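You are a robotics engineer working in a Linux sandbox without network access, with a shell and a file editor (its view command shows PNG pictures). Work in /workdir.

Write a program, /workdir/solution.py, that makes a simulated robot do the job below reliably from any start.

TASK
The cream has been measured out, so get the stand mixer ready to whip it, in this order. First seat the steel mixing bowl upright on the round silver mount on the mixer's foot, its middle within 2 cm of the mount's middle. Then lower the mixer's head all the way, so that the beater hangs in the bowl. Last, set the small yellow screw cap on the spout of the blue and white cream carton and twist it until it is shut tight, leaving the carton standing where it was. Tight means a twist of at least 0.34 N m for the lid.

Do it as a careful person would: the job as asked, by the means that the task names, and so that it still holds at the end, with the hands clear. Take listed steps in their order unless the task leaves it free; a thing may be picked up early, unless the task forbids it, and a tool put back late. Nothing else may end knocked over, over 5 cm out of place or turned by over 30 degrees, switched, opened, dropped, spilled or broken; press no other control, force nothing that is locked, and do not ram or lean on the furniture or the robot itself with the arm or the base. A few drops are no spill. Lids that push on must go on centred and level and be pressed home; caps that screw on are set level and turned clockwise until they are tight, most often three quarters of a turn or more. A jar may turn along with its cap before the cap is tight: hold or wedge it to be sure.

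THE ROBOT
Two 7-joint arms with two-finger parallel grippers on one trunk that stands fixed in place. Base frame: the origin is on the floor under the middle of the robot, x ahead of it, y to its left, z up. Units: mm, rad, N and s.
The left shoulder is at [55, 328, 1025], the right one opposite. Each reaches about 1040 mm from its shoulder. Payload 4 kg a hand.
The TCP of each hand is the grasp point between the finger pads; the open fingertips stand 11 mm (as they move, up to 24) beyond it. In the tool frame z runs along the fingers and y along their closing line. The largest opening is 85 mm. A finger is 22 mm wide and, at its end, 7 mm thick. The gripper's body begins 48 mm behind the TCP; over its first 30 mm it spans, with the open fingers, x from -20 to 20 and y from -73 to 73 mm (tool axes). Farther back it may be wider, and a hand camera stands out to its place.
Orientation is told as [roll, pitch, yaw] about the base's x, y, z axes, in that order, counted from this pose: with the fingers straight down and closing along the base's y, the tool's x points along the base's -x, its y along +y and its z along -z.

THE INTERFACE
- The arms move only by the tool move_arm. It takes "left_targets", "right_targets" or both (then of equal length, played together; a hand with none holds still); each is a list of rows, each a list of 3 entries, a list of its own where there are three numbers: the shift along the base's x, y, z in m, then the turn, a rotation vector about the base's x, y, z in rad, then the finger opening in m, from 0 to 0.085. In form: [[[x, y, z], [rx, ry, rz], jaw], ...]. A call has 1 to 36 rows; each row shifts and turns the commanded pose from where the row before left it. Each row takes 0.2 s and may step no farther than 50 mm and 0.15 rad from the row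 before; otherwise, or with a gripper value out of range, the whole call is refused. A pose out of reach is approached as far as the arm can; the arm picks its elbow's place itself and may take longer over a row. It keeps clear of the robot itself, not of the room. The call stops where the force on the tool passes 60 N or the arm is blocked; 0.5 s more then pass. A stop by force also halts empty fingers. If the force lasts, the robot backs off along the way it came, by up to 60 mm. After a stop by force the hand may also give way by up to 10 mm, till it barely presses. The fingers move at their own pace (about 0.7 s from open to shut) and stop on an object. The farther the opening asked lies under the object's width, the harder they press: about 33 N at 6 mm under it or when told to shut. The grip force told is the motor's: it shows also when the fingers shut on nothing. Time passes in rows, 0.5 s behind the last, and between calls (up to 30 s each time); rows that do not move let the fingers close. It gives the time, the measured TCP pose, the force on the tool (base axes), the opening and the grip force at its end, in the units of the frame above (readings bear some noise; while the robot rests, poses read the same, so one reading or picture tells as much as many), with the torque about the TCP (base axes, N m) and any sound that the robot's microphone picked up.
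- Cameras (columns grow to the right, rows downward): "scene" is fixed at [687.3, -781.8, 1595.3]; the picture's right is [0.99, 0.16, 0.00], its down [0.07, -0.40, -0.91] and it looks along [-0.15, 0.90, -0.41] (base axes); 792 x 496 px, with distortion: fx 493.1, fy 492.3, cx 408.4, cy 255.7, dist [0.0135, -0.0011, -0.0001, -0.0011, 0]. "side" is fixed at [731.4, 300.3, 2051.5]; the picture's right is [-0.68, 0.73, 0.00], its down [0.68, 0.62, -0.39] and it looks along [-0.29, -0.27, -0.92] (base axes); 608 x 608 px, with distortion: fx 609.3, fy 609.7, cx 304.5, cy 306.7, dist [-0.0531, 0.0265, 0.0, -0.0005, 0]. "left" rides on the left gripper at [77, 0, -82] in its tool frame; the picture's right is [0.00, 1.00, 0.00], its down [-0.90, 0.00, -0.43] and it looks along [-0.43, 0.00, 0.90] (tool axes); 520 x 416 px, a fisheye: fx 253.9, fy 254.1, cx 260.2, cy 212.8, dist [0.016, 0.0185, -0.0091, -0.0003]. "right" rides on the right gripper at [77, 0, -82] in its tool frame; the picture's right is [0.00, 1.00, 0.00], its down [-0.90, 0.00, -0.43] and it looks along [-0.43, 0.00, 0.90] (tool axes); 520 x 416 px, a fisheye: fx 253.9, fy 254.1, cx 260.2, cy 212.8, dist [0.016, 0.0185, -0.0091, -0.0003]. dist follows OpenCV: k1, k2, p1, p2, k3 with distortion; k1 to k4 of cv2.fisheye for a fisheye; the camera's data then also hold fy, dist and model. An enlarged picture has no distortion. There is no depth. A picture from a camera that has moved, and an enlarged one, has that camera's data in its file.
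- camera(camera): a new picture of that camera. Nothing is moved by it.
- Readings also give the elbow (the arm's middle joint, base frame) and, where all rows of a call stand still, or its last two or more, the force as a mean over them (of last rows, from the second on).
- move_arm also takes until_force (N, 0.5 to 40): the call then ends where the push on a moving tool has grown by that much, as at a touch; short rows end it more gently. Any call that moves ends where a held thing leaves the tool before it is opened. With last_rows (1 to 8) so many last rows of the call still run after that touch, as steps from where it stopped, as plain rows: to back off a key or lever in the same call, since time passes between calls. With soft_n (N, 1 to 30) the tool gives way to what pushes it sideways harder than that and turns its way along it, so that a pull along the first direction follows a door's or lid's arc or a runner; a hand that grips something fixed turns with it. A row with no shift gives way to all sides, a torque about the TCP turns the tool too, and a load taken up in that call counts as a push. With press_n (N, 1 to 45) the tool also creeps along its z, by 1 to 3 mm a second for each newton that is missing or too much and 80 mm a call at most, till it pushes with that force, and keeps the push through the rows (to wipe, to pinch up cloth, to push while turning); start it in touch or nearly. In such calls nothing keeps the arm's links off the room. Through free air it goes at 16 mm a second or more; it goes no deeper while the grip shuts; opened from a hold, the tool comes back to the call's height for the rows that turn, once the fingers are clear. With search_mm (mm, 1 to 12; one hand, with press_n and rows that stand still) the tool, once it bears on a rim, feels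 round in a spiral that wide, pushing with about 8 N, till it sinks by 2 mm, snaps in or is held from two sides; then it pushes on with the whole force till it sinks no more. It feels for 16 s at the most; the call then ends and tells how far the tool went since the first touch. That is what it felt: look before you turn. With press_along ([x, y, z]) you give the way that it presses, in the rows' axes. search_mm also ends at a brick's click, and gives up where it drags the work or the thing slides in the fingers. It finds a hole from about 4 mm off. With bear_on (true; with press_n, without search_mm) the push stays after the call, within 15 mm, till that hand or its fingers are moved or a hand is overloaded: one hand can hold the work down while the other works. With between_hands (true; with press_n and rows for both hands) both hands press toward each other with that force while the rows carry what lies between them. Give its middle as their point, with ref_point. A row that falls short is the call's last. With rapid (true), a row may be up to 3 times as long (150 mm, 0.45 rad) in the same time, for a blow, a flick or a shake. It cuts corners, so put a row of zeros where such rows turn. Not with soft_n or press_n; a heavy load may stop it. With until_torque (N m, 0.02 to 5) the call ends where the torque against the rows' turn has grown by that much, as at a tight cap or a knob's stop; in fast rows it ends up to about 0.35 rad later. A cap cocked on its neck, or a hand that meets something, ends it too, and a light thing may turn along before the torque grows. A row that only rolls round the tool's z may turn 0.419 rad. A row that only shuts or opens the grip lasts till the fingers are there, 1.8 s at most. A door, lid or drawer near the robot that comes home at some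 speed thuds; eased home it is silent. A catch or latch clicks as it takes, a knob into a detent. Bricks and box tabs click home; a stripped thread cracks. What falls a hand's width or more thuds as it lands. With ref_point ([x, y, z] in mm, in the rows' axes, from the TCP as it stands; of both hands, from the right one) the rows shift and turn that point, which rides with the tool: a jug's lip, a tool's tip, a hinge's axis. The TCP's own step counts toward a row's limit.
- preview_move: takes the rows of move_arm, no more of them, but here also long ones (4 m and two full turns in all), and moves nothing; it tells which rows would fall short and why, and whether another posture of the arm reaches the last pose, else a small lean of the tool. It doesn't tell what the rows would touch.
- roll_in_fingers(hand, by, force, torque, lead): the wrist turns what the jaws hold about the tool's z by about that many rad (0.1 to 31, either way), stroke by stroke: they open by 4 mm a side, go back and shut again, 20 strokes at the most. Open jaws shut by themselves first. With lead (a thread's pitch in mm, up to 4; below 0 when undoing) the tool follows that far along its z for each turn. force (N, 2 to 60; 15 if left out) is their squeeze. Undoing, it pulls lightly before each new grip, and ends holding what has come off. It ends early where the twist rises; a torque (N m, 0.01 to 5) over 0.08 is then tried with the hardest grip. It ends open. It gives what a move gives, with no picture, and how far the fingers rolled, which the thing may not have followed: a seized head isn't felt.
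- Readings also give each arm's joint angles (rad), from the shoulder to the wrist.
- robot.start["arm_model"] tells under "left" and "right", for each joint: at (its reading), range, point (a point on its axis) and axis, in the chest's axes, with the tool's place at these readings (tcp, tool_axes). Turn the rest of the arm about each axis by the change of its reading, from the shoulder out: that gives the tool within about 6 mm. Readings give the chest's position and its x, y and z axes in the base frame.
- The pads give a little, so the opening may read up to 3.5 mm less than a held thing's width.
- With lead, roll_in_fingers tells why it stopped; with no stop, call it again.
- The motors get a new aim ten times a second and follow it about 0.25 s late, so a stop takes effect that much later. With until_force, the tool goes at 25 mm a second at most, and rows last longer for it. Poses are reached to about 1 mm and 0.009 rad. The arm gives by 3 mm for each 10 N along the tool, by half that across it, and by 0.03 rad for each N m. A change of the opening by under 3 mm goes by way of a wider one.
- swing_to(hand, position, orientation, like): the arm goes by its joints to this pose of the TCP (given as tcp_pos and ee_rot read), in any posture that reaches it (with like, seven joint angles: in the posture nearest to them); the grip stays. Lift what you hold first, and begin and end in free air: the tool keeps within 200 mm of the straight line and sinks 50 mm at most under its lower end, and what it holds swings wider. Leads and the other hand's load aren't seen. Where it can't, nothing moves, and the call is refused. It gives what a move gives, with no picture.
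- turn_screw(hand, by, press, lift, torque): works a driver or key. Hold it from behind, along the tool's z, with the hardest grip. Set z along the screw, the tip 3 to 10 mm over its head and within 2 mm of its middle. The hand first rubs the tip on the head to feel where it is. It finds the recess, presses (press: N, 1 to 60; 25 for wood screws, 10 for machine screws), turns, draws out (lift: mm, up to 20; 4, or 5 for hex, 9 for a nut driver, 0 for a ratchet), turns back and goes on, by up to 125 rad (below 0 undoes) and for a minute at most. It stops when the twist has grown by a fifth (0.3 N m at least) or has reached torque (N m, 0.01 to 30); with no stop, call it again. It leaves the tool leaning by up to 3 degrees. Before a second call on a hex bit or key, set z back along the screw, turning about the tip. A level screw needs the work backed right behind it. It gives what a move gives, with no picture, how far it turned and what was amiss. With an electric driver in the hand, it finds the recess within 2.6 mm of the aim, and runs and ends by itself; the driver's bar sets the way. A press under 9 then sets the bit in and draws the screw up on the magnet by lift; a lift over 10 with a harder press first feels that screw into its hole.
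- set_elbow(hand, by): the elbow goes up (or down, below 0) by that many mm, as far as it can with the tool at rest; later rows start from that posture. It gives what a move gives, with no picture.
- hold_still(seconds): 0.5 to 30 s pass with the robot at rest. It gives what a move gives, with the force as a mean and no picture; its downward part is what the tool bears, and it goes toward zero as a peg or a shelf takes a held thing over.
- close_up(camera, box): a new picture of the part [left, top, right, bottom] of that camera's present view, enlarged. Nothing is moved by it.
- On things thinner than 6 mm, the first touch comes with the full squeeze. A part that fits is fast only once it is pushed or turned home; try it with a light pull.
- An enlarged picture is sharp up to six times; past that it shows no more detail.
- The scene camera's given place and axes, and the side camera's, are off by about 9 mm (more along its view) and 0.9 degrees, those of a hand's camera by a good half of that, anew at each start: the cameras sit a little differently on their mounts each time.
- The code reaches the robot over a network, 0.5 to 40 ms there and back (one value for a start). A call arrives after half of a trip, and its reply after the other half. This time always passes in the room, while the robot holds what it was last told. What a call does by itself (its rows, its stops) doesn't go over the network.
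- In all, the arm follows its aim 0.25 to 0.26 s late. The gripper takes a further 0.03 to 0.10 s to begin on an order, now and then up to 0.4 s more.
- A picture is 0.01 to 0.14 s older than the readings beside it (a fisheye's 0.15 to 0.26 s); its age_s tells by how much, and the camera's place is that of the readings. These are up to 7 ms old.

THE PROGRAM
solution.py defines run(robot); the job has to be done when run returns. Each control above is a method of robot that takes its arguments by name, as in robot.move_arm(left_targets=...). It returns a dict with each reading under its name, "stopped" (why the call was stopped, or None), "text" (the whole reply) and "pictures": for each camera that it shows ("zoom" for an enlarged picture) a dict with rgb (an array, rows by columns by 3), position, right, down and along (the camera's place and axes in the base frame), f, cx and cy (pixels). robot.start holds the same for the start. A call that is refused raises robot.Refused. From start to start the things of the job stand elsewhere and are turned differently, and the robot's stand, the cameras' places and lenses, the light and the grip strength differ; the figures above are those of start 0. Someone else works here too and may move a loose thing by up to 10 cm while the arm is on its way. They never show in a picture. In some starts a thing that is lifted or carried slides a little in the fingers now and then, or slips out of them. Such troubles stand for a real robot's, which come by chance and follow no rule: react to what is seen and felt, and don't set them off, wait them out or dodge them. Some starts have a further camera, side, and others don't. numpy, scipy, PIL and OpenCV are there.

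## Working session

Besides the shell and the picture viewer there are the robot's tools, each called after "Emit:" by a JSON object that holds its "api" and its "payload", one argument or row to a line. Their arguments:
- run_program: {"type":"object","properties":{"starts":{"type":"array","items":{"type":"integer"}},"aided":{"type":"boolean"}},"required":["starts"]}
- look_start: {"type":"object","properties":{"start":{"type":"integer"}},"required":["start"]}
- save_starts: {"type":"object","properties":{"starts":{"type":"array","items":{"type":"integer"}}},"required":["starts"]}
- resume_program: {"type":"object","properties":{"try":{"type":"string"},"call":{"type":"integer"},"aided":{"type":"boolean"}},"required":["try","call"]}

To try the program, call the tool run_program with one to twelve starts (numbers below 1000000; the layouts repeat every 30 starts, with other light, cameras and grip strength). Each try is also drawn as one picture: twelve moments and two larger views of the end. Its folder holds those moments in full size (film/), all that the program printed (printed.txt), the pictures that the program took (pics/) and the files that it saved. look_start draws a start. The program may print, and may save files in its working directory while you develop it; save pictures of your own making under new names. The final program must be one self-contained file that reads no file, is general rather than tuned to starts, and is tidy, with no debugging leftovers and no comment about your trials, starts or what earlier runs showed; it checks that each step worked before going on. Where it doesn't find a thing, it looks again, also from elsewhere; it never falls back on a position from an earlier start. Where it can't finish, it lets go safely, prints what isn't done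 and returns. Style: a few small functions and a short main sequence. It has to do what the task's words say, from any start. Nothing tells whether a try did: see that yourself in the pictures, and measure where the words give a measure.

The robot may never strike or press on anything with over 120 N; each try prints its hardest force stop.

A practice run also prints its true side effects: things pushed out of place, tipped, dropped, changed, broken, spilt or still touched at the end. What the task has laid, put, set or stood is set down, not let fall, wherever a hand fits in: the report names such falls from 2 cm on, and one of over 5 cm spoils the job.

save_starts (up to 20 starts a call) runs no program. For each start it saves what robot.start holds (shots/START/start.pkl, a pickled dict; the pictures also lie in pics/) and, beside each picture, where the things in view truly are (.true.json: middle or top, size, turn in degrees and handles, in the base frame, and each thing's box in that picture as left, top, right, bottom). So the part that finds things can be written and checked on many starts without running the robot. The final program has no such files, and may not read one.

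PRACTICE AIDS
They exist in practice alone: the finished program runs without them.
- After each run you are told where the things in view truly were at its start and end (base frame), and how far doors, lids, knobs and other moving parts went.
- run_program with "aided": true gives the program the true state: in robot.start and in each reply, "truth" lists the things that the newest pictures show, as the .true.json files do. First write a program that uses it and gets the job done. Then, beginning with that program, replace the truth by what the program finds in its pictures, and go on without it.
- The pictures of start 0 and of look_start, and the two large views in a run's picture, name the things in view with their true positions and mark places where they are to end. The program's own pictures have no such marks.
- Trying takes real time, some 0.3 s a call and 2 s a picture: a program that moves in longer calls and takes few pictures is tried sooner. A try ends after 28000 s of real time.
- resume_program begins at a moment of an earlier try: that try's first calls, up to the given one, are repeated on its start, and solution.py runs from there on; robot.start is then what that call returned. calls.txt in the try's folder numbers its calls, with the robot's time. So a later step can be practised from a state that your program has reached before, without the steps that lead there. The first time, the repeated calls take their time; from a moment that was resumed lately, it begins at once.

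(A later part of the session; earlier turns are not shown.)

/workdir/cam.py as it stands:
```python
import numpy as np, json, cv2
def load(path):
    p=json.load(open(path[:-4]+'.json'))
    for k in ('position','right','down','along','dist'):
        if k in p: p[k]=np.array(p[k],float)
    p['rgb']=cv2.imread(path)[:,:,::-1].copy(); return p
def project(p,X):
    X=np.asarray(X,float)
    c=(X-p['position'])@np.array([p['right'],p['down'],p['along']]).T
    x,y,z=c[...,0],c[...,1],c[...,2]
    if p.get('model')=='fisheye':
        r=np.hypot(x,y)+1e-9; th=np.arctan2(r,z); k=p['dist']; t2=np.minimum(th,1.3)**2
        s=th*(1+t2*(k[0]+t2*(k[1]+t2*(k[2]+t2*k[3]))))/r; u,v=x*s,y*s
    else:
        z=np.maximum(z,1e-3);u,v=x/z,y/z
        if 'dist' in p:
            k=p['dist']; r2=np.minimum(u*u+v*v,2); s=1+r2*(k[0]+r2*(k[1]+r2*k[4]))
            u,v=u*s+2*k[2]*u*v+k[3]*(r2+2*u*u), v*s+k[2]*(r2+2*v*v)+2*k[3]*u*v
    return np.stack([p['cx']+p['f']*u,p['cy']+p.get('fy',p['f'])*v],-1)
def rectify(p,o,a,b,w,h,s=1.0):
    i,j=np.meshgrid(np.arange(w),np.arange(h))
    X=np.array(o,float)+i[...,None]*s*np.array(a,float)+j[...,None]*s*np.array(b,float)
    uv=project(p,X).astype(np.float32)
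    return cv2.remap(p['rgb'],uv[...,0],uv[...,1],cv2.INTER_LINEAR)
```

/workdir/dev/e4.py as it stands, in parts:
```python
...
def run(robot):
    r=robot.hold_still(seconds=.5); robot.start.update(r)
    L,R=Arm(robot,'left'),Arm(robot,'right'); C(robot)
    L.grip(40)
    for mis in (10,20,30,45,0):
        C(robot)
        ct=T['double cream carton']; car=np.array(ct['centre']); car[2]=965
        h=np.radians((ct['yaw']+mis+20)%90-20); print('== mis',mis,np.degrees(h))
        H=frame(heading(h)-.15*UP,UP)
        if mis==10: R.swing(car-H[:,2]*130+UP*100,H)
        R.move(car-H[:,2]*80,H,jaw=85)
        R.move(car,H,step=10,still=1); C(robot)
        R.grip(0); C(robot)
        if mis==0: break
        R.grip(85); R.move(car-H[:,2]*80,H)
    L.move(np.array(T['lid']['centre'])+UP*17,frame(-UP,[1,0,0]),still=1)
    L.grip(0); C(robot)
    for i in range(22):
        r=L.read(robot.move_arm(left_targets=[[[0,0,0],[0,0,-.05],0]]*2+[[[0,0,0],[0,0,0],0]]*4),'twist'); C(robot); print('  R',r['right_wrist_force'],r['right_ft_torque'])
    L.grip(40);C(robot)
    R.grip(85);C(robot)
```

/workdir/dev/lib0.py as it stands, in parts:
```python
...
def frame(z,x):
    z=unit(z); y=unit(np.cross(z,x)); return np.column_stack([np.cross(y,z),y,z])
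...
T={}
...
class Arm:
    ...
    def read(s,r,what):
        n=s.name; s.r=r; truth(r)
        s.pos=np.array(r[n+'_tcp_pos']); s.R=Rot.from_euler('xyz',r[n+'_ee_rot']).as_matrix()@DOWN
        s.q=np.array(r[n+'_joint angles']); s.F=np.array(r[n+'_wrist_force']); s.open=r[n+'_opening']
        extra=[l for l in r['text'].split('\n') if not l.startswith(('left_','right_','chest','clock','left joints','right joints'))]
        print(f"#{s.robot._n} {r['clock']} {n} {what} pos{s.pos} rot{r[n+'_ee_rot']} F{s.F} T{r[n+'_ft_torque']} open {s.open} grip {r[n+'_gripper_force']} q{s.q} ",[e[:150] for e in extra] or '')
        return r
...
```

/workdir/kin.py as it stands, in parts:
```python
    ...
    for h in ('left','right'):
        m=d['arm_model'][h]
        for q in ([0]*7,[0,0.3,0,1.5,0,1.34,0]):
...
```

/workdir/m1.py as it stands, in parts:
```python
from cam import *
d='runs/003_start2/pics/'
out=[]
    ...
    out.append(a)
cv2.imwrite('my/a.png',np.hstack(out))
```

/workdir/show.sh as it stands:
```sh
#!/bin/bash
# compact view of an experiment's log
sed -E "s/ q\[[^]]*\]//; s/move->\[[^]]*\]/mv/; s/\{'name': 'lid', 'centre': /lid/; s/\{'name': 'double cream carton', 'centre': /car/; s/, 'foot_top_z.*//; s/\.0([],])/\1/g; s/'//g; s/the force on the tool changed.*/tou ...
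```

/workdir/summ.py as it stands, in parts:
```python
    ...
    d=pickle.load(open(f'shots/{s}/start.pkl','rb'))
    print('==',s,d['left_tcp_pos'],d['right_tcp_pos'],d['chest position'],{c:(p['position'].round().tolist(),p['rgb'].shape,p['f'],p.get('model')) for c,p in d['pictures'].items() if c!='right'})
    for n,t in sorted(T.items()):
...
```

```bash
cd /workdir; ./show.sh runs/007_start0/printed.txt | sed -E 's/ open.*grip [0-9.]+ / /; s/lid\[[^]]*\], yaw://; s/, tilt: 0//g' | grep -E "==|car\[|block|short" | cut -c1-200
```

```text
#2 102.5 right start pos[ 330.2 -329.4 1202.2] rot[-0.001, 0.299, -3.138] F[ 0.8 0. -1.5] T[-0.01, -0.01, -0.01]  106 car[597, 286, 977], yaw: -73
#4 104.2 left grip pos[ 597.1 286. 1055. ] rot[0.003, 0.005, -3.133] F[-0.7 -0.8 -0.1] T[0.01, 0, -0.01]  106 car[597, 286, 976], yaw: -73
== mis 10 27.0like [ 1.53 0.65 0.45 1.83 -0.99 -0.75 0.4 ]
#8 115.1 right mv pos[595.6 285.7 961.5] rot[0.003, 1.42, -2.667] F[-0.1 0.3 0.3] T[0.01, 0.01, -0.01]  106 car[597, 286, 976], yaw: -73
#10 116.6 right grip pos[595.6 285.4 962.2] rot[0.014, 1.42, -2.658] F[-0.1 -0.1 0.3] T[-0.05, -0.09, -0.04]  110 car[597, 286, 977], yaw: -69
#13 119.2 right mv pos[525.5 251.6 976.7] rot[0.009, 1.421, -2.661] F[0.1 0.7 0.4] T[0, 0.07, 0.03]  113 car[596, 286, 976], yaw: -66
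== mis 20 44.0
#16 122.9 right mv pos[595.8 285.2 965.2] rot[0.009, 1.422, -2.357] F[ 0.8 -0.3 -0.1] T[0, -0.01, 0]  113 car[596, 286, 976], yaw: -66
#18 124.4 right grip pos[595.7 285.3 965.5] rot[0.021, 1.422, -2.344] F[0.9 0.4 0.3] T[-0.02, -0.01, 0.02]  113 car[596, 286, 976], yaw: -66
#21 127.2 right mv pos[539.5 234.5 974.4] rot[-0.028, 1.426, -2.4] F[-0.8 -0.2 -0.7] T[0.03, 0.02, 0.01]  113 car[596, 286, 976], yaw: -66
== mis 30 54.0
#24 130.8 right mv pos[596.4 285.2 965.2] rot[0.005, 1.42, -2.194] F[-0.2 0.4 -0.5] T[-0.02, 0.05, -0.02]  113 car[596, 286, 976], yaw: -66
#26 132.3 right grip pos[596.4 285. 965.7] rot[0.023, 1.421, -2.171] F[-0.2 -0.3 -0.9] T[-0.01, 0, 0.01]  113 car[597, 286, 976], yaw: -66
#29 135.0 right mv pos[549.6 223.2 976.2] rot[-0.018, 1.424, -2.22] F[ 0.8 0.5 -1. ] T[-0.03, -0.01, 0.04]  113 car[597, 286, 976], yaw: -66
== mis 45 69.0
#32 138.4 right mv pos[613.1 275.3 965.1] rot[0.204, 1.424, -1.71] F[-1.3 -0.7 0.6] T[0, -0.01, 0.05]  98 car[606, 291, 977], yaw: -81
#34 140.1 right grip pos[613.6 274.6 964.1] rot[0.203, 1.426, -1.713] F[-0.3 0. -1. ] T[0.03, 0.03, 0.01]  86 car[619, 293, 976], yaw: -93
#37 142.8 right mv pos[568.3 214.1 984.8] rot[0.061, 1.419, -1.874] F[3.9 2.2 6.9] T[-0.51, 0.03, 0.21]  86 car[619, 293, 976], yaw: -93
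== mis 0 -3.0000000000000004
#40 148.4 right mv pos[619.3 293.2 965.5] rot[-0.046, 1.424, 3.046] F[-0.2 0.8 -0.1] T[-0.05, -0.02, 0]  86 car[619, 293, 976], yaw: -93
#42 150.0 right grip pos[619.3 293.1 966. ] rot[-0.011, 1.424, 3.081] F[0.4 0. 0.3] T[0.05, 0, -0.03]  86 car[619, 293, 976], yaw: -93
#45 152.4 left grip pos[ 616.8 292.7 1057.4] rot[0.002, -0.007, 3.135] F[0.8 2.3 1. ] T[0.11, -0.04, 0.02]  86 car[619, 293, 977], yaw: -93
#47 154.1 left twist pos[ 617.1 293. 1057.3] rot[0, -0.007, 3.037] F[-1.3 2.2 2.5] T[0.04, 0.06, -0.02]  81 car[619, 293, 977], yaw: -93 R [0.4, -0.9, -0.3] [0.04, 0.02, -0.06]
#49 155.8 left twist pos[ 616.9 293.2 1057.2] rot[0.003, -0.005, 2.936] F[-1.4 1.8 2.3] T[0.11, 0.02, 0.04]  75 car[619, 293, 977], yaw: -93 R [1, -1.3, 0.1] [0.05, -0.02, 0.01]
#51 157.6 left twist pos[ 617.3 293.1 1057.2] rot[0.004, -0.007, 2.84] F[-2.4 3.1 3. ] T[0.2, 0.05, 0.01]  69 car[619, 293, 977], yaw: -93 R [1.1, -0.4, 0] [0.06, 0.05, -0.01]
#53 159.3 left twist pos[ 617.2 293.4 1056.9] rot[0.003, -0.005, 2.737] F[0.1 3.5 2.7] T[0.14, -0.01, 0.02]  64 car[619, 293, 977], yaw: -93 R [1, -1.9, 1] [0.1, -0.01, -0.04]
#55 161.0 left twist pos[ 617.3 293.5 1056.9] rot[0.004, -0.007, 2.643] F[-1.2 3.3 2.8] T[0.15, -0.01, 0.06]  58 car[619, 293, 977], yaw: -93 R [2.1, -2.2, -0.1] [0.05, 0, 0]
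#57 162.8 left twist pos[ 617.2 293.5 1056.8] rot[0.002, -0.005, 2.54] F[-0.7 2.7 2.1] T[0.08, 0, 0.01]  52 car[619, 293, 977], yaw: -93 R [1.4, -1.9, -0.2] [0.12, 0, -0.05]
#59 164.5 left twist pos[ 617.6 293.7 1056.7] rot[0.004, -0.007, 2.44] F[-2.1 2.6 2. ] T[0.15, 0.05, 0.02]  47 car[619, 293, 977], yaw: -93 R [1.2, -1.6, -0.6] [0.1, 0.05, -0.01]
#61 166.2 left twist pos[ 617.7 293.7 1057. ] rot[0.004, -0.009, 2.339] F[-1.2 3.1 1.8] T[0.08, 0.05, 0.04]  41 car[619, 293, 977], yaw: -93 R [1.6, -2.4, -0.3] [0.13, 0.05, -0.02]
#63 167.9 left twist pos[ 617.9 293.9 1056.9] rot[0.004, -0.009, 2.243] F[-1.4 3.3 3.5] T[0.07, 0.01, 0.17]  35 car[619, 293, 977], yaw: -93 R [1.7, -1.6, 0.6] [0.09, 0.07, -0.16]
#65 169.6 left twist pos[ 617.7 294. 1056.9] rot[0.002, -0.005, 2.148] F[-1. 3. 2.8] T[0.1, 0.03, 0.33]  30 car[619, 293, 977], yaw: -93 R [2.3, -1.3, 0.8] [0.09, 0.04, -0.26]
#67 171.3 left twist pos[ 617.5 293.7 1056.8] rot[0.004, -0.007, 2.051] F[ 0. 3.1 -0.1] T[0.06, -0.06, 0.43]  24 car[618, 292, 977], yaw: -93 R [0.1, -1.6, 0.1] [0.12, 0.02, -0.44]
#69 173.1 left twist pos[ 617.5 293.5 1056.8] rot[0.004, -0.009, 1.958] F[-0.3 3.2 1. ] T[0.07, -0.02, 0.59]  19 car[618, 292, 977], yaw: -94 R [1.8, -2.1, -0.2] [0.1, -0.01, -0.56]
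#71 174.8 left twist pos[ 617.5 293.6 1056.7] rot[0.004, -0.008, 1.855] F[-0.7 2.6 1.2] T[0.07, -0.02, 0.62]  13 car[618, 292, 977], yaw: -94 R [1, -2.4, 0.3] [0.13, -0.03, -0.58]
#73 176.5 left twist pos[ 617.2 293.2 1056.4] rot[0.003, -0.009, 1.754] F[0.7 2. 0.6] T[0.07, 0.06, 0.54]  11 car[618, 292, 977], yaw: -94 R [-0.1, -4.5, 0.4] [0.11, -0.02, -0.59]
#75 178.2 left twist pos[ 617.1 292.8 1056.1] rot[0.004, -0.007, 1.653] F[1.9 3.2 0.4] T[0.02, 0.03, 0.51]  12 car[617, 292, 977], yaw: -94 R [-0.5, -4.2, 0.4] [0.08, -0.07, -0.46]
#77 180.0 left twist pos[ 617.3 292.5 1056.1] rot[0.003, -0.001, 1.553] F[0. 1. 0.2] T[0.01, 0, 0.57]  11 car[617, 292, 976], yaw: -94 R [-0.1, -1.2, -0.1] [-0.05, -0.08, -0.57]
#79 181.7 left twist pos[ 617.1 292.4 1056.1] rot[0.004, -0.002, 1.461] F[-0.1 -2.4 -0.4] T[-0.06, 0.01, 0.64]  11 car[617, 293, 977], yaw: -94 R [0.9, 1.8, 1.2] [-0.11, 0.02, -0.67]
#81 183.4 left twist pos[ 617.7 292.9 1056.1] rot[0.003, -0.001, 1.358] F[-0.3 0.5 0.6] T[0.03, -0.03, 0.54]  11 car[618, 293, 977], yaw: -94 R [0.1, 0.4, 0.4] [-0.02, -0.01, -0.52]
#83 185.9 left twist pos[ 617.6 292.3 1056. ] rot[0.005, 0, 1.256] F[-0.8 -0.9 -0.6] T[0, 0.02, 0.5]  11 car[618, 293, 977], yaw: -94 R [0.4, 0.1, 2.4] [-0.07, 0.03, -0.56]
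#85 187.6 left twist pos[ 618.1 292.3 1055.9] rot[0.005, -0.004, 1.152] F[ 1.2 2.9 -0.6] T[0.09, -0.04, 0.49]  12 car[618, 292, 977], yaw: -94 R [-0.5, -3.3, 0.9] [0.12, 0.02, -0.48]
#87 189.3 left twist pos[ 617.6 291.9 1055.9] rot[0.004, -0.005, 1.056] F[ 0.6 -0.4 1.2] T[-0.04, -0.06, 0.53]  11 car[618, 293, 977], yaw: -94 R [0.4, -0.6, 1.9] [0.07, 0.04, -0.57]
#89 191.1 left twist pos[ 617.4 291.9 1056. ] rot[0.002, 0, 0.957] F[-0.7 -1.1 0. ] T[-0.08, 0.03, 0.65]  11 car[618, 293, 977], yaw: -94 R [0.6, 0.8, 2.9] [-0.07, 0.06, -0.64]
#91 193.2 left grip pos[ 617.6 291.9 1056.7] rot[0.002, 0, 0.939] F[ 0.5 -0.3 -0.4] T[-0.02, -0.04, 0.01]  13 car[618, 293, 977], yaw: -93
#93 194.7 right grip pos[618.6 293.4 965.5] rot[-0.003, 1.428, 3.088] F[-0.3 -0.3 -0.3] T[-0.03, -0.02, 0.03]  13 car[618, 293, 976], yaw: -93
```

```bash
cd /workdir; cat > m3.py <<'E'
from cam import *
d='runs/003_start2/pics/'
def view(p,c,a,b,half,step,N=400):
    a,b,c=map(lambda v:np.array(v,float),(a,b,c)); s=2*half/N
    im=rectify(load(p),c-half*a-half*b,a,b,N,N,s)[:,:,::-1].copy()
    for k in np.arange(-(half//step)*step,half+1,step):
        u=int((k+half)/s); cv2.line(im,(u,0),(u,N),(0,255,0),1); cv2.line(im,(0,u),(N,u),(0,255,0),1)
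        cv2.putText(im,str(int(k)),(u+2,12),0,0.4,(0,0,255),1)
    return im
o=[view(d+'007_zoom.png',[614,-80,1234],[0,1,0],[.77,0,.64],100,25),
view(d+'007_zoom.png',[672,-80,1409],[0,1,0],[.64,0,-.77],100,25),
view('shots/15/pics/000_side.png',[688,-30,948],[0,1,0],[1,0,0],220,50),
view(d+'008_zoom.png',[515,-341,1060],[0,1,0],[1,0,0],160,50),
view(d+'005_zoom.png',[515,-341,985],[-1,0,0],[0,0,-1],125,25),
view(d+'006_zoom.png',[801,118,1034],[0,1,0],[1,0,0],60,10),
view(d+'004_zoom.png',[801,118,1034],[-.95,-.31,0],[0,0,-1],50,10),
view('shots/15/pics/000_side.png',[790,-30,1350],[0,1,0],[1,0,0],150,50)]
cv2.imwrite('my/a.png',np.vstack([np.hstack(o[:4]),np.hstack(o[4:])]))
E
python3 m3.py
```

```text
(no output)
```

View /workdir/my/a.png

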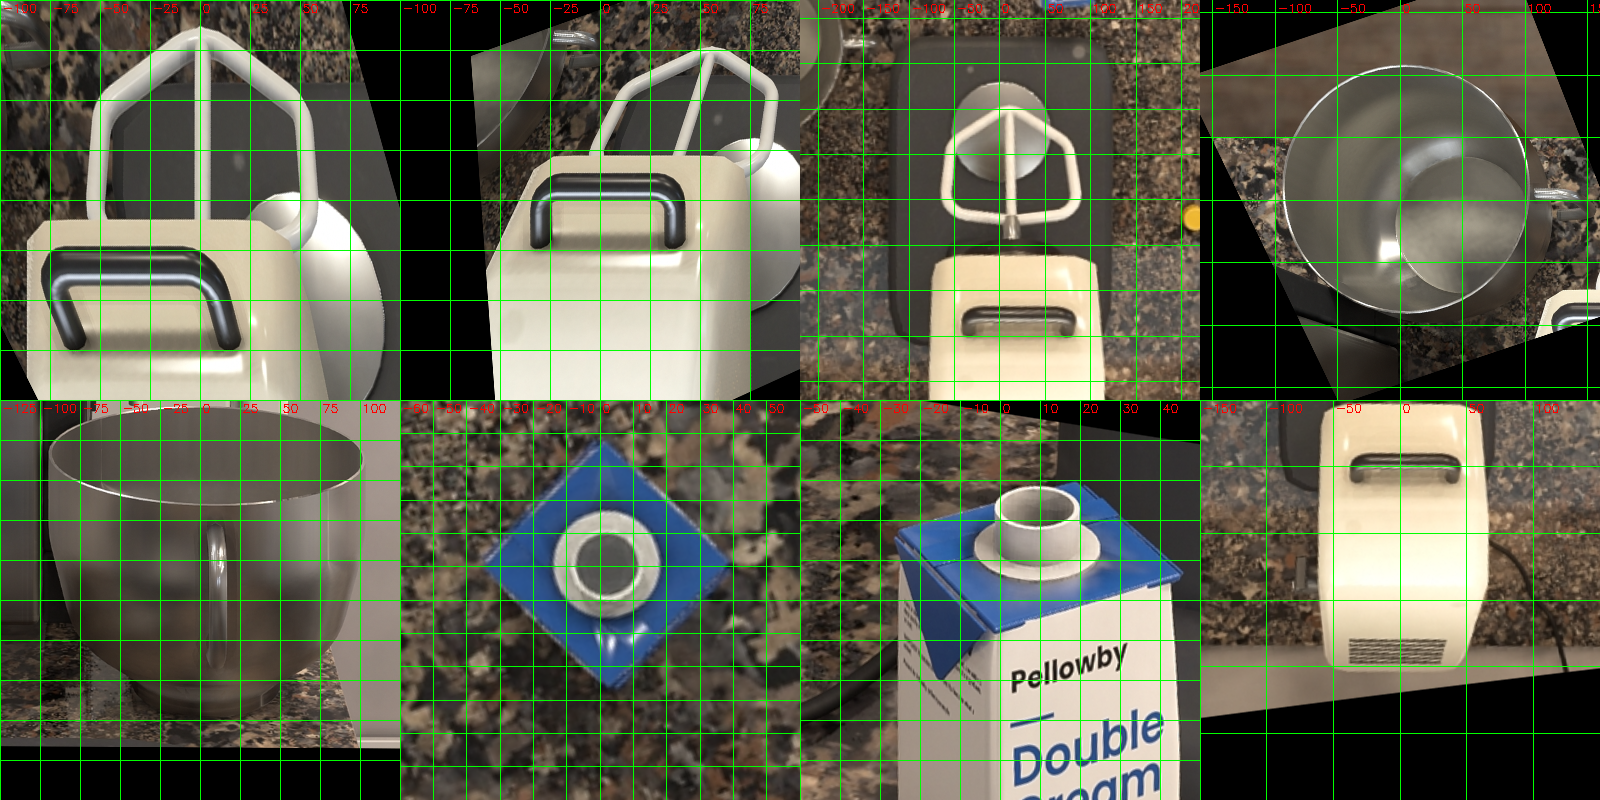

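```bash
cd /workdir; mkdir -p src; cat > src/a_head.py <<'E'
"""Seat the mixer's bowl, lower its head, then screw the cap onto the cream carton.

Lengths are in mm and angles in rad. A thing's place is the middle of its underside.
"""
from itertools import combinations, product

import cv2
import numpy as np
from numpy import pi, radians
from numpy.linalg import norm
from scipy.optimize import least_squares
from scipy.signal import fftconvolve
from scipy.spatial.distance import cdist
from scipy.spatial.transform import Rotation

UP = np.array([0.0, 0.0, 1.0])

# The robot. HAND_PARTS lists capsules (end, end, radius) in the tool's frame.
UPPER_ARM, FOREARM, HAND = 420.8, 314.3, 309.5
JOINT_LOW = np.array([-2.0, -2.1, -3.0, 0.25, -3.0, -2.0, -3.0])
JOINT_HIGH = np.array([2.0, 2.1, 3.0, 2.5, 3.0, 2.0, 3.0])
FINGERS_DOWN = np.diag([-1.0, 1.0, -1.0])
FINGER_TIP, PAD_HALF = 23.0, 11.0
HAND_PARTS = [((0, -22, -68), (0, 22, -68), 20), ((0, 0, -120), (0, 0, -200), 42),
              ((0, 0, -225), (0, 0, -310), 44), ((-42, 0, -88), (-42, 0, -103), 17),
              ((40, 0, -115), (82, 0, -93), 19), ((60, -30, -148), (60, 30, -148), 22)]

# The things. The mixer's frame lies on the worktop under the mount, with x to the mixer's front.
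MOUNT_RADIUS, MOUNT_HEIGHT = 54.0, 41.0
HINGE, HEAD_BAR, HEAD_RAISED = np.array([-203.0, 0, 232]), np.array([302.0, 0, 56]), radians(50)
BOWL_RADIUS, BOWL_HEIGHT = 99.0, 150.0
CARTON_HALF, CARTON_TOP, SPOUT_TOP = 28.5, 122.0, 133.0
CAP_RADIUS, CAP_HEIGHT, CAP_SEATED = 13.5, 11.0, 128.5
TIGHT = 0.34


class Failed(Exception):
    """A step cannot be finished."""


# ---------------------------------------------------------------- geometry

def euler(order, *angles):
    """Rotation matrices from angles that may be arrays."""
    angles = np.stack(np.broadcast_arrays(*angles), -1)
    matrices = Rotation.from_euler(order, angles.reshape(-1, len(order))).as_matrix()
    return matrices.reshape(*angles.shape[:-1], 3, 3)


def aim(heading, tilt):
    """Tool axes: fingers raised by tilt from straight down toward heading, camera on top."""
    return euler("ZYZ", heading, pi - tilt, pi)


def toward(heading):
    return np.stack([np.cos(heading), np.sin(heading), np.zeros_like(heading)], -1)


def bearing(vector):
    return np.arctan2(vector[..., 1], vector[..., 0])


def wrap(angle):
    return (angle + pi) % (2 * pi) - pi


def choices(*values):
    """Every combination of the values, as one array for each."""
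    return np.array(list(product(*values)), float).T


def solid(origin, axes, low, high, corner=0):
    """A box whose upright edges are rounded by corner."""
    low, high = np.array(low, float), np.array(high, float)
    return origin + axes @ (low + high) / 2, axes, (high - low) / 2, corner


def distance(points, solids):
    """Signed distance from points to the nearest solid."""
    nearest = np.inf
    for centre, axes, half, corner in solids:
        out = abs((points - centre) @ axes) - half
        flat = out[..., :2] + corner
        flat = norm(flat.clip(0), axis=-1) + flat.max(-1).clip(None, 0) - corner
        outside = np.hypot(flat.clip(0), out[..., 2].clip(0))
        nearest = np.minimum(nearest, outside + np.maximum(flat, out[..., 2]).clip(None, 0))
    return nearest


E
cat > src/b_arm.py <<'E'
# ---------------------------------------------------------------- the arms

class Arm:
    """One arm: its readings, a model of the room it takes up, and its moves."""

    def __init__(self, robot, name):
        self.robot, self.name, self.other = robot, name, None
        self.side = 1 if name == "left" else -1
        self.signs = np.array([-self.side, 1, self.side, 1, self.side, 1, self.side])
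        base, shoulder = robot.start["arm_model"][name]["point"][:2]
        self.shoulder = np.add([*base[:2], shoulder[2]], robot.start["chest position"])
        self.jaw, self.camera_error = 85, np.zeros(6)
        self.read(robot.start)

    def read(self, reply):
        self.pos, turn, joints, self.force, self.torque, self.opening = (
            np.array(reply[f"{self.name}_{key}"]) for key in
            ("tcp_pos", "ee_rot", "joint angles", "wrist_force", "ft_torque", "opening"))
        self.rot, self.joints = euler("xyz", *turn) @ FINGERS_DOWN, joints * self.signs
        return reply["stopped"]

    def posture(self, pos, rot):
        """Elbow-up joint angles for tool poses."""
        wrist = pos - HAND * rot[..., 2] - self.shoulder
        span = norm(wrist, axis=-1)
        bend = (span**2 - UPPER_ARM**2 - FOREARM**2) / (2 * UPPER_ARM * FOREARM)
        elbow = np.arccos(np.clip(bend, -1, 1))
        lean = np.arccos(wrist[..., 2] / span) - np.arcsin(FOREARM * np.sin(elbow) / span)
        m = euler("YZ", -lean - elbow, -bearing(wrist)) @ rot
        a, c = bearing(m[..., 2]), -bearing(m[..., 2, :])
        b, flip = np.arccos(np.clip(m[..., 2, 2], -1, 1)), abs(a) + abs(c) > pi
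        return np.stack([bearing(wrist), lean, 0 * lean, elbow,
                         wrap(a + pi * flip), np.where(flip, -b, b), wrap(c + pi * flip)], -1)

    def chain(self, joints):
        """Elbow, wrist, tool place and tool axes at joint angles."""
        q = np.moveaxis(joints, -1, 0)
        upper = euler("ZYZ", *q[:3])
        fore = upper @ euler("Y", q[3])
        rot = fore @ euler("ZYZ", q[4], q[5], q[6] + pi)
        elbow = self.shoulder + UPPER_ARM * upper[..., 2]
        wrist = elbow + FOREARM * fore[..., 2]
        return elbow, wrist, wrist + HAND * rot[..., 2], rot

    def balls(self, joints, jaw):
        """Centres and radii of balls that cover the hand and the arm."""
        parts, half, tip = list(HAND_PARTS), jaw / 2, 17 - 13 * (jaw / 85)**2.7
        for x, y in product((-1, 1), repeat=2):
            parts += [((5 * x, y * (half + 5), tip), (5 * x, y * (half + 7), -12), 7),
                      ((12 * x, y * (half + 8), -15), (12 * x, y * 13, -72), 8),
                      ((6 * x, y * (half + 24), -21), (6 * x, y * (54 + half / 4), -65), 9)]
        first, last, radii = (np.array(column, float) for column in zip(*parts))
        elbow, wrist, pos, rot = self.chain(joints)
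        hand = np.linspace(first, last, 4).reshape(-1, 3) @ np.swapaxes(rot, -1, -2)
        links = [np.linspace(elbow, end, 8, axis=-2) for end in (wrist, self.shoulder)]
        return (np.concatenate([hand + pos[..., None, :], *links], -2),
                np.r_[np.tile(radii, 4), np.full(16, 50)])

    def gap(self, joints, jaw, other_balls):
        """Distance from this arm to the other one's balls."""
        centres, radii = self.balls(joints, jaw)
        gaps = [((cdist(c, other_balls[0]) - other_balls[1]).min(1) - radii).min()
                for c in centres.reshape(-1, len(radii), 3)]
        return np.reshape(gaps, joints.shape[:-1])

    def clearance(self, joints, jaw, solids):
        centres, radii = self.balls(joints, jaw)
        return (distance(centres, solids) - radii).min(-1)

    def ease(self, pos, rot, jaw, solids):
        """How much room tool poses leave to the solids and to the ends of the joints, in mm."""
        joints = self.posture(pos, rot)
        spare = 80 * np.minimum(joints - JOINT_LOW, JOINT_HIGH - joints).min(-1)
        return np.minimum(spare, self.clearance(joints, jaw, solids))

    def follow(self, poses, jaw=None, step=10, rest=2, **options):
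        """Move through poses in straight rows; returns why the arm was stopped, if it was."""
        self.jaw = self.jaw if jaw is None else jaw
        rows, poses = [], [(self.pos, self.rot), *poses]
        for (from_pos, from_rot), (pos, rot) in zip(poses, poses[1:]):
            shift, turn = pos - from_pos, Rotation.from_matrix(rot @ from_rot.T).as_rotvec()
            count = int(max(norm(shift), 150 * norm(turn)) / step) + 1
            rows += count * [[list(shift / count / 1000), list(turn / count), self.jaw / 1000]]
        rows += rest * [[[0, 0, 0], [0, 0, 0], self.jaw / 1000]]
        for first in range(0, len(rows), 36):
            targets = {f"{self.name}_targets": rows[first:first + 36]}
            stopped = self.read(self.robot.move_arm(**targets, **options))
            if stopped:
                return stopped
        return None

    def move(self, pos, rot=None, **options):
        return self.follow([(pos, self.rot if rot is None else rot)], **options)

    def grip(self, jaw):
        self.follow([], jaw, rest=3)

    def load(self, count=3):
        """Mean force and torque on the resting tool."""
        samples = []
        for _ in range(count):
            self.read(self.robot.hold_still(seconds=0.5))
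            samples.append((self.force, self.torque))
        return np.mean(samples, 0)

    def route(self, goal, solids):
        """Postures that lead to the goal past the solids and the other arm."""
        other = self.other.balls(self.other.joints, self.other.opening)

        def room(joints):
            return np.minimum(self.clearance(joints, self.opening, solids),
                              self.gap(joints, self.opening, other))

        ends, middle, ways = np.array([self.joints, goal]), (self.joints + goal) / 2, []
        spread = np.linspace(0, 0.6, 150)[:, None] * np.random.default_rng(0).normal(size=(150, 7))
        for via in np.clip(middle + spread, JOINT_LOW, JOINT_HIGH):
            way = np.r_[np.linspace(self.joints, via, 15), np.linspace(via, goal, 15)]
            from_ends = cdist(self.chain(way)[2], self.chain(ends)[2])
            wanted = (room(ends) - 3 + 0.15 * from_ends).min(1).clip(None, 30)
            ways.append(((room(way) - wanted).min(), via))
            if ways[-1][0] >= 0:
                break
        spare, via = max(ways, key=lambda way: way[0])
        if spare < -15:
            raise Failed(f"the {self.name} arm has no clear way")
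        return via, goal

    def swing(self, joints):
        pos, rot = self.chain(joints)[2:]
        turn = Rotation.from_matrix(rot @ FINGERS_DOWN).as_euler("xyz")
        if self.read(self.robot.swing_to(hand=self.name, position=list(pos), orientation=list(turn),
                                         like=list(joints * self.signs))):
            raise Failed(f"the {self.name} arm was stopped on its way")

    def travel(self, pos, rot, solids):
        """Go to a pose through free air, in swings short enough to stay on the checked route."""
        for goal in self.route(self.posture(pos, rot), solids):
            count = int(abs(goal - self.joints).max() / 0.8) + 1
            for joints in np.linspace(self.joints, goal, count + 1)[1:]:
                self.swing(joints)

    def lookout(self, outward=0.0, tilt=0.6):
        """A pose high above the shoulder from which the hand camera overlooks the worktop."""
        rot = aim(self.side * outward, tilt)
        return self.shoulder + [70, 0, 620] + HAND * rot[:, 2], rot


E
cat > src/d_world.py <<'E'
class Kitchen:
    """What is known of the worktop and of the things on it."""

    def __init__(self, robot):
        self.arms = left, right = Arm(robot, "left"), Arm(robot, "right")
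        left.other, right.other = right, left
        self.worktop = self.mixer = self.bowl = self.carton = self.cap = self.unseen = None
        self.mixer_yaw = self.bowl_yaw = self.carton_yaw = 0.0
        self.head_angle = HEAD_RAISED

    def head_frame(self, angle):
        return self.mixer + euler("Z", self.mixer_yaw) @ HINGE, euler("ZY", self.mixer_yaw, -angle)

    def fence_off(self):
        """Take the worktop behind and beyond the bowl, where the job has no business, as occupied."""
        axes = euler("Z", bearing(self.mixer))
        axes[:, 1] *= np.sign(self.bowl @ axes[:, 1])
        depth, aside, _ = self.bowl @ axes
        self.unseen = solid(self.worktop * UP, axes, (depth + 60, max(aside + 40, 190), 0),
                            (depth + 700, aside + 700, 320))

    def solids(self, *without):
        """Everything that the arms keep clear of, but for the named parts."""
        parts = {"worktop": solid(self.worktop * UP, np.eye(3), (-2e3, -2e3, -2e3), (2e3, 2e3, 0)),
                 "unseen": self.unseen}
        if self.mixer is not None:
            body, head = (self.mixer, euler("Z", self.mixer_yaw)), self.head_frame(self.head_angle)
            parts.update(foot=solid(*body, (-240, -122, 0), (107, 122, 40), 30),
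                         column=solid(*body, (-235, -48, 0), (-115, 48, 232), 15),
                         head=solid(*head, (-48, -63, 0), (275, 63, 116), 10),
                         dial=solid(*head, (20, 60, 26), (80, 90, 86)),
                         hub=solid(*head, (162, -43, -24), (248, 43, 0), 43),
                         beater=solid(head[0], head[1] @ euler("Y", pi / 2),
                                      (65, -59, 200), (180, 59, 210), 35),
                         bar=solid(*head, (275, -39, 51), (308, 39, 61), 10))
        if self.bowl is not None:
            body = self.bowl, euler("Z", self.bowl_yaw)
            parts.update(bowl=solid(*body, (-100, -100, 20), (100, 100, BOWL_HEIGHT), 100),
                         handle=solid(*body, (90, -7, 55), (138, 7, 140)))
        if self.carton is not None:
            parts.update(carton=solid(self.carton, euler("Z", self.carton_yaw),
                                      (-29, -29, 0), (29, 29, CARTON_TOP), 3),
                         spout=solid(self.carton, np.eye(3), (-14, -14, 0), (14, 14, 138), 14))
        return [part for name, part in parts.items() if part and name not in without]


E
cat > src/e_plan.py <<'E'
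def best(what, ease, cost, enough=20):
    """Index of the cheapest choice among those with the most room, up to enough of it."""
    index = np.argmax(np.minimum(ease, enough) - cost - 50 * (ease < 0))
    if ease[index] < -4:
        raise Failed(f"there is no room to {what}")
    return index


def least(*eases):
    return np.min(np.broadcast_arrays(*eases), 0)


# ---------------------------------------------------------------- the bowl

RIM_DEPTH, RIM_JAW, CARRY_HEIGHT = 16, 30, MOUNT_HEIGHT + 30


def rim_grasp(bowl, heading, tilt, side):
    """Tool pose that pinches the bowl's wall, with the bowl to the hand's left (1) or right (-1)."""
    pos = bowl + BOWL_RADIUS * toward(heading - side * pi / 2) + (BOWL_HEIGHT - RIM_DEPTH) * UP
    return pos, aim(heading, tilt)


def plan_bowl_release(kitchen, arm):
    """The hand's heading, tilt and side with which it best fits under the raised head."""
    heading, tilt, side = choices(radians(range(-180, 180, 6)), radians([25, 32, 39, 46]), (1, -1))
    pos, rot = rim_grasp(kitchen.mixer + MOUNT_HEIGHT * UP, heading, tilt, side)
    solids = kitchen.solids("bowl", "handle")
    ease = least(*(arm.ease(pos + lift * UP, rot, RIM_JAW, solids) for lift in (0, 45)))
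    i = best("seat the bowl", ease, 20 * tilt + norm(pos - kitchen.bowl, axis=1) / 25)
    return heading[i], tilt[i], side[i]


def bowl_outline(place, yaw):
    """Points round the bowl's wall and at the end of its handle."""
    ring = BOWL_RADIUS * toward(radians(range(0, 360, 15)))
    points = np.r_[ring, [[138, 0, 0]]] + 60 * UP
    return place[..., None, :] + points @ euler("Z", -yaw)


def plan_bowl_pick(kitchen, arm, last_heading, tilt, side):
    """The hand's heading for taking up the bowl, and a place to carry the bowl by."""
    inward, aside = kitchen.unseen[1].T[:2]
    turn, across, back = choices(radians(range(-120, 121, 10)), (20, 70, 120, 180), (5, 50))
    first, last = kitchen.bowl * [1, 1, 0] + kitchen.mixer * UP, kitchen.mixer
    detour = -np.outer(across, aside) - np.outer(back, inward)
    via = first + detour * min(1, norm(last - first) / 250)**2
    heading, solids = last_heading - turn, kitchen.solids("bowl", "handle")
    pos, rot = rim_grasp(kitchen.bowl, heading, tilt, side)
    eases = [arm.ease(pos + lift * UP, rot, RIM_JAW, solids) + 10 for lift in (0, CARRY_HEIGHT)]
    eases.append(100 * (abs(wrap(heading - side * pi / 2 - kitchen.bowl_yaw)) - 0.5))
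    tall = kitchen.solids("bowl", "handle", "foot", "worktop")
    for part in np.linspace(0, 1, 9):
        place = via + part * (last - via)
        pose = rim_grasp(place + CARRY_HEIGHT * UP, heading + part * turn, tilt, side)
        outline = bowl_outline(place, kitchen.bowl_yaw + part * turn)
        early = bowl_outline(first + part * (via - first), kitchen.bowl_yaw)
        eases += [arm.ease(*pose, 5, solids), distance(outline, tall).min(-1) + 5,
                  distance(early, [s for s in tall if s is not kitchen.unseen]).min(-1) + 5]
    crowding = sum((150 - norm((outline[:, -1] - thing)[:, :2], axis=1)).clip(0)
                   for thing in (kitchen.carton, kitchen.cap))
    i = best("carry the bowl", least(*eases), 4 * abs(turn) + crowding / 12 + (across + back) / 80)
    return heading[i], via[i]


# ---------------------------------------------------------------- the head

def bar_grasp(kitchen, angle, swerve, lag, roll):
    """Tool pose with a finger above and one below the handle bar of the head, raised by angle.

    The hand points at the head's face when swerve is 0 and along the bar when it is a quarter
    turn; lag is the part of the head's turn that the hand doesn't share.
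    """
    hinge, axes = kitchen.head_frame(angle)
    rot = euler("ZYZ", kitchen.mixer_yaw, -angle * (1 - lag), swerve) @ euler("YZ", -pi / 2, roll)
    bar = hinge + axes @ HEAD_BAR + np.multiply.outer(24 * np.sin(swerve)**3, axes[:, 1])
    return bar - 8 * rot[..., 2], rot


def plan_head(kitchen):
    """The arm and the grasp with which to lead the head all the way down."""
    index, *grasp = choices((0, 1), radians(range(-90, 91, 10)), (0, 0.3, 0.6), (-pi / 2, pi / 2))
    swerve, lag, _ = grasp
    raised, eases = kitchen.head_angle, [np.where(lag * abs(swerve) < 0.35, 50, -50)]
    for kitchen.head_angle in np.linspace(0, raised, 6):
        pos, rot = bar_grasp(kitchen, kitchen.head_angle, *grasp)
        back = 55 * rot[..., 2] * (kitchen.head_angle in (0, raised))
        for place in (pos, pos - back):
            solids = kitchen.solids("bar", "head")
            eases.append(np.choose(index.astype(int),
                                   [arm.ease(place, rot, 45, solids) for arm in kitchen.arms]))
    slant = abs(wrap(bearing(rot[..., 2]) - bearing(kitchen.mixer)))
    i = best("lower the head", least(*eases), 5 * lag + 8 * slant, enough=30)
    return kitchen.arms[int(index[i])], [value[i] for value in grasp]


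# ---------------------------------------------------------------- the cap

CAP_JAW, HOVER = 38, 38


def cap_grasp(cap, heading, tilt):
    """Tool pose whose lowest fingertip corners lie just above the underside of a level cap."""
    rot, ahead = aim(heading, tilt), np.minimum(PAD_HALF, 1.8 / np.tan(tilt + 1e-3))
    corner = cap + 1.5 * UP - np.expand_dims(ahead, -1) * toward(heading)
    return corner - rot @ [-PAD_HALF, 0, FINGER_TIP], rot


def carton_grasp(kitchen, heading, tilt, height):
    return kitchen.carton + np.multiply.outer(height, UP), aim(heading, tilt)


HEADINGS, TILTS = radians(range(-180, 180, 10)), radians(range(0, 51, 5))


def cap_eases(kitchen, arm, cap, *without):
    """Room for the hand on and above a cap, and its posture on it, by tilt and heading."""
    pos, rot = cap_grasp(cap, *np.meshgrid(HEADINGS, TILTS))
    solids = kitchen.solids("worktop", *without)
    eases = (arm.ease(pos + lift * UP, rot, CAP_JAW, solids) + 5 * (lift > 0) for lift in (0, HOVER))
    return least(*eases), arm.posture(pos, rot)


def plan_twist(pick, twist):
    """Score, tilt, first heading and stroke for the room at the loose cap and at the spout."""
    options, window = [], np.minimum(twist, 10 + pick.max(1, keepdims=True))
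    for steps in range(1, 13):
        window = np.minimum(window, np.roll(twist, steps, 1))
        score = window.clip(None, 18) - 12 * TILTS[:, None] - 30 / steps - abs(HEADINGS - 0.1 * steps)
        score += pick.max(1, keepdims=True).clip(None, 12)
        row, column = np.unravel_index(score.argmax(), score.shape)
        options.append((score[row, column], window[row, column], TILTS[row], HEADINGS[column],
                        steps * radians(10)))
    return max(options[2:])


def plan_cap(kitchen):
    """Which arm twists, with what tilt, heading and stroke, and how the other holds the carton."""
    plans = []
    for arm in kitchen.arms:
        pick = cap_eases(kitchen, arm, kitchen.cap)[0]
        twist, joints = cap_eases(kitchen, arm, kitchen.carton + CAP_SEATED * UP, "carton", "spout")
        holds = choices(HEADINGS, radians([85, 75, 60]), (40, 60))
        pos, rot = carton_grasp(kitchen, *holds)
        solids = kitchen.solids("carton", "spout")
        ease = least(*(arm.other.ease(pos - back * rot[..., 2], rot, 85, solids) for back in (0, 65)))
        askew = abs(wrap(4 * (holds[0] - kitchen.carton_yaw))) / 4
        merit = ease.clip(None, 15) - 14 * askew**2
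        for i in np.argsort(-merit)[:16]:
            holder = arm.other.balls(arm.other.posture(pos[i], rot[i]), 65)
            room, usable = twist.copy(), twist > 0
            room[usable] = np.minimum(twist[usable], arm.gap(joints[usable], CAP_JAW, holder) - 8)
            score, spare, *stroke = plan_twist(pick, room)
            plans.append((score + merit[i], min(spare, ease[i]), arm, stroke, holds[:, i]))
    scores, eases = np.array([plan[:2] for plan in plans]).T
    return plans[best("screw on the cap", eases, -scores, enough=0)][2:]


def plan_cap_pick(kitchen, arm, tilt):
    ease = cap_eases(kitchen, arm, kitchen.cap)[0][np.argmin(abs(TILTS - tilt))]
    return HEADINGS[best("take up the cap", ease, 2 * abs(wrap(HEADINGS - bearing(kitchen.cap - arm.shoulder))))]


E
cat > truthlib.py <<'E'
import json,glob,pickle,numpy as np
def layout(s):
    s%=30; T={}
    for f in glob.glob(f'/workdir/shots/{s}/pics/*.true.json'):
        for t in json.load(open(f))['things']: T[t['name']]=t
    h=lambda a:np.array([np.cos(a),np.sin(a),0])
    fl=lambda p:np.array([p[0],p[1],910.])
    my=np.radians(T['stand mixer']['yaw']-90); by=np.radians(T['mixer bowl']['yaw'])
    lid=T['lid']['centre'] if 'lid' in T else np.array(T['microwave door']['centre'])+[114,734,0]
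    return dict(worktop=910.,mixer=fl(T['stand mixer']['centre'])+68*h(my),mixer_yaw=my,bowl=fl(T['mixer bowl']['centre'])-18.5*h(by),bowl_yaw=by,
      carton=fl(T['double cream carton']['centre']),carton_yaw=np.radians(T['double cream carton']['yaw']),cap=fl(lid))
class Fake:
    start=pickle.load(open('/workdir/shots/0/start.pkl','rb'))
E
cat > tplan.py <<'E'
import sys,time
from truthlib import *
src=''.join(open(f'src/{n}.py').read() for n in ('a_head','b_arm','d_world','e_plan'))
exec(src)
np.set_printoptions(precision=0,suppress=True)
log=[]; _b=best
def best(what,ease,cost,enough=20):
    try: i=_b(what,ease,cost,enough)
    except Failed: log.append(-99); raise
    log.append(round(ease[i])); return i
D=lambda x:np.round(np.degrees(x)).astype(int)
for s in range(30):
    k=Kitchen(Fake); k.__dict__.update(layout(s)); k.fence_off(); log.clear(); t=time.time(); o=''
    try:
        arm=min(k.arms,key=lambda a:norm(a.shoulder-k.bowl))
        rel=plan_bowl_release(k,arm); h,via=plan_bowl_pick(k,arm,*rel)
        o+=f'{arm.name[0]} h{D(h)}>{D(rel[0])} t{D(rel[1])} s{rel[2]:.0f} via{(via-k.bowl)[:2]}'
        k.bowl=k.mixer+41*UP; k.bowl_yaw+=rel[0]-h
        a,g=plan_head(k); o+=f' | {a.name[0]} sw{D(g[0])} lag{g[1]} r{D(g[2])}'; k.head_angle=0
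        a,st,hold=plan_cap(k); o+=f' | {a.name[0]} {D(st)} hold{D(hold[:2])} {hold[2]:.0f} ask{D(wrap(4*(hold[0]-k.carton_yaw))/4)}'
        o+=f' pick{D(plan_cap_pick(k,a,st[0]))}'
    except Failed as e: o+=' FAIL '+str(e)
    print(s,o,log,f'{time.time()-t:.1f}s')
E
python3 tplan.py
```

```text
0 r h8>48 t46 s1 via[-52.  68.] | r sw0 lag0.6 r-90 | l [ 0 10 40] hold[-10  75] 60 ask13 pick-10 [14, 19, 38, 18, 24] 1.4s
1 l h50>90 t46 s1 via[-84.  18.] | l sw0 lag0.3 r-90 | l [  0 -50  40] hold[110  75] 60 ask-17 pick40 [14, 19, 9, 18, 44] 1.4s
2 r h-2>48 t46 s1 via[-47.  26.] | l sw-10 lag0.6 r-90 | l [30 10 50] hold[-20  85] 60 ask24 pick-10 [14, 19, 37, 9, 20] 1.2s
3 r h-22>48 t46 s1 via[-51.  18.] | r sw0 lag0.6 r-90 | l [ 0 20 40] hold[ 0 75] 60 ask1 pick-10 [14, 19, 38, 18, 24] 1.4s
4 r h8>48 t46 s1 via[-49.  23.] | l sw0 lag0.6 r-90 | l [25 30 70] hold[ 0 85] 60 ask-5 pick0 [14, 19, 40, 9, 1] 1.2s
5 r h4>54 t46 s1 via[-9. 70.] | r sw-10 lag0.6 r-90 | l [ 0 60 40] hold[40 75] 60 ask-3 pick-30 [14, 18, 36, 16, 21] 1.4s
6 r h8>48 t46 s1 via[-47.  72.] | r sw0 lag0.6 r-90 | l [ 10  40 100] hold[-10  85] 60 ask14 pick10 [14, 19, 31, 9, 18] 1.3s
7 r h-2>48 t46 s1 via[-47.  26.] | r sw-10 lag0.6 r-90 | l [30 30 60] hold[ 0 85] 60 ask36 pick0 [14, 19, 35, 9, 23] 1.3s
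8 r h-2>48 t46 s1 via[-52.  15.] | l sw0 lag0.6 r-90 | l [ 10  50 100] hold[ 0 85] 60 ask12 pick-60 [14, 19, 29, 9, 7] 1.3s
9 r h8>48 t46 s1 via[-47.  72.] | l sw0 lag0.6 r-90 | l [ 5 50 90] hold[10 85] 60 ask-6 pick70 [14, 19, 39, 9, 12] 1.3s
10 r h8>48 t46 s1 via[-47.  72.] | l sw0 lag0.6 r-90 | l [ 0 20 40] hold[ 0 75] 60 ask1 pick-10 [14, 19, 39, 18, 16] 1.3s
11 r h-22>48 t46 s1 via[-49.  22.] | r sw0 lag0.6 r-90 | l [ 5 20 60] hold[-10  75] 60 ask-21 pick-150 [14, 18, 33, 9, -1] 1.4s
12 r h8>48 t46 s1 via[-47.  72.] | l sw-20 lag0.6 r-90 | l [20 40 40] hold[20 75] 60 ask-7 pick-10 [14, 19, 27, 9, 30] 1.3s
13 r h8>48 t46 s1 via[-52.  68.] | l sw0 lag0.6 r-90 | l [ 10 -80  60] hold[70 75] 60 ask-7 pick-10 [14, 19, 33, 20, 31] 1.4s
14 r h-32>48 t46 s1 via[-47.  26.] | l sw-10 lag0.6 r-90 | l [  5  60 100] hold[10 85] 60 ask-12 pick-20 [14, 19, 37, 9, 30] 1.5s
15 r h8>48 t46 s1 via[-47.  72.] | l sw0 lag0.6 r-90 | l [   0 -150   40] hold[10 75] 60 ask4 pick-10 [14, 19, 39, 13, 16] 1.5s
16 r h80>30 t46 s-1 via[-45.  29.] | l sw-80 lag0.0 r-90 | l [ 0  0 40] hold[-20  75] 60 ask1 pick-10 [14, 18, 42, 18, 26] 1.5s
17 r h92>42 t46 s-1 via[ 5. 70.] | l sw-90 lag0.0 r-90 | l [ 0 30 40] hold[10 75] 60 ask-5 pick-10 [14, 18, 37, 18, 24] 1.4s
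18 r h14>54 t46 s1 via[-50.  70.] | r sw-10 lag0.6 r-90 | l [   0 -150   40] hold[10 75] 60 ask3 pick-40 [14, 19, 35, 18, 20] 1.5s
19 r h-2>48 t46 s1 via[-49.  22.] | l sw0 lag0.6 r-90 | l [  0  90 120] hold[30 85] 60 ask-12 pick-30 [14, 19, 39, 9, 16] 1.3s
20 r h8>48 t46 s1 via[-47.  72.] | l sw0 lag0.6 r-90 | l [ 0 20 40] hold[ 0 75] 60 ask3 pick-10 [14, 19, 39, 18, 16] 1.4s
21 r h-32>48 t46 s1 via[-52.  14.] | l sw10 lag0.6 r-90 | l [ 0 20 40] hold[ 0 75] 60 ask4 pick0 [14, 19, 33, 18, 28] 1.4s
22 r h8>48 t46 s1 via[-47.  72.] | l sw0 lag0.6 r-90 | l [25 40 80] hold[ 0 85] 60 ask0 pick40 [14, 19, 39, 9, 6] 1.3s
23 r h8>48 t46 s1 via[-47.  72.] | l sw-20 lag0.6 r-90 | l [20 10 40] hold[-10  75] 60 ask21 pick10 [14, 19, 27, 9, 16] 1.3s
24 r h-2>48 t46 s1 via[-47.  26.] | r sw-10 lag0.6 r-90 | l [30 10 40] hold[ 0 85] 60 ask7 pick10 [14, 19, 35, 9, 21] 1.2s
25 r h8>48 t46 s1 via[-47.  72.] | l sw0 lag0.6 r-90 | l [ 25  40 100] hold[-10  85] 60 ask0 pick50 [14, 19, 39, 9, 2] 1.2s
26 r h92>42 t46 s-1 via[-47.  26.] | l sw-90 lag0.0 r-90 | l [ 0 20 40] hold[ 0 75] 60 ask-2 pick-10 [14, 18, 24, 18, 15] 1.5s
27 r h8>48 t46 s1 via[-47.  72.] | l sw0 lag0.6 r-90 | l [ 0 70 40] hold[50 75] 60 ask2 pick-10 [14, 19, 39, 18, 16] 1.5s
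28 r h-26>-66 t46 s1 via[ 5. 70.] | l sw-90 lag0.0 r-90 | l [ 0 70 40] hold[50 75] 60 ask0 pick-10 [14, 17, 31, 18, 37] 1.5s
29 r h-20>-60 t46 s1 via[-47.  26.] | l sw-90 lag0.0 r-90 | l [ 0 50 40] hold[30 75] 60 ask-7 pick-10 [13, 19, 39, 18, 24] 1.5s
```

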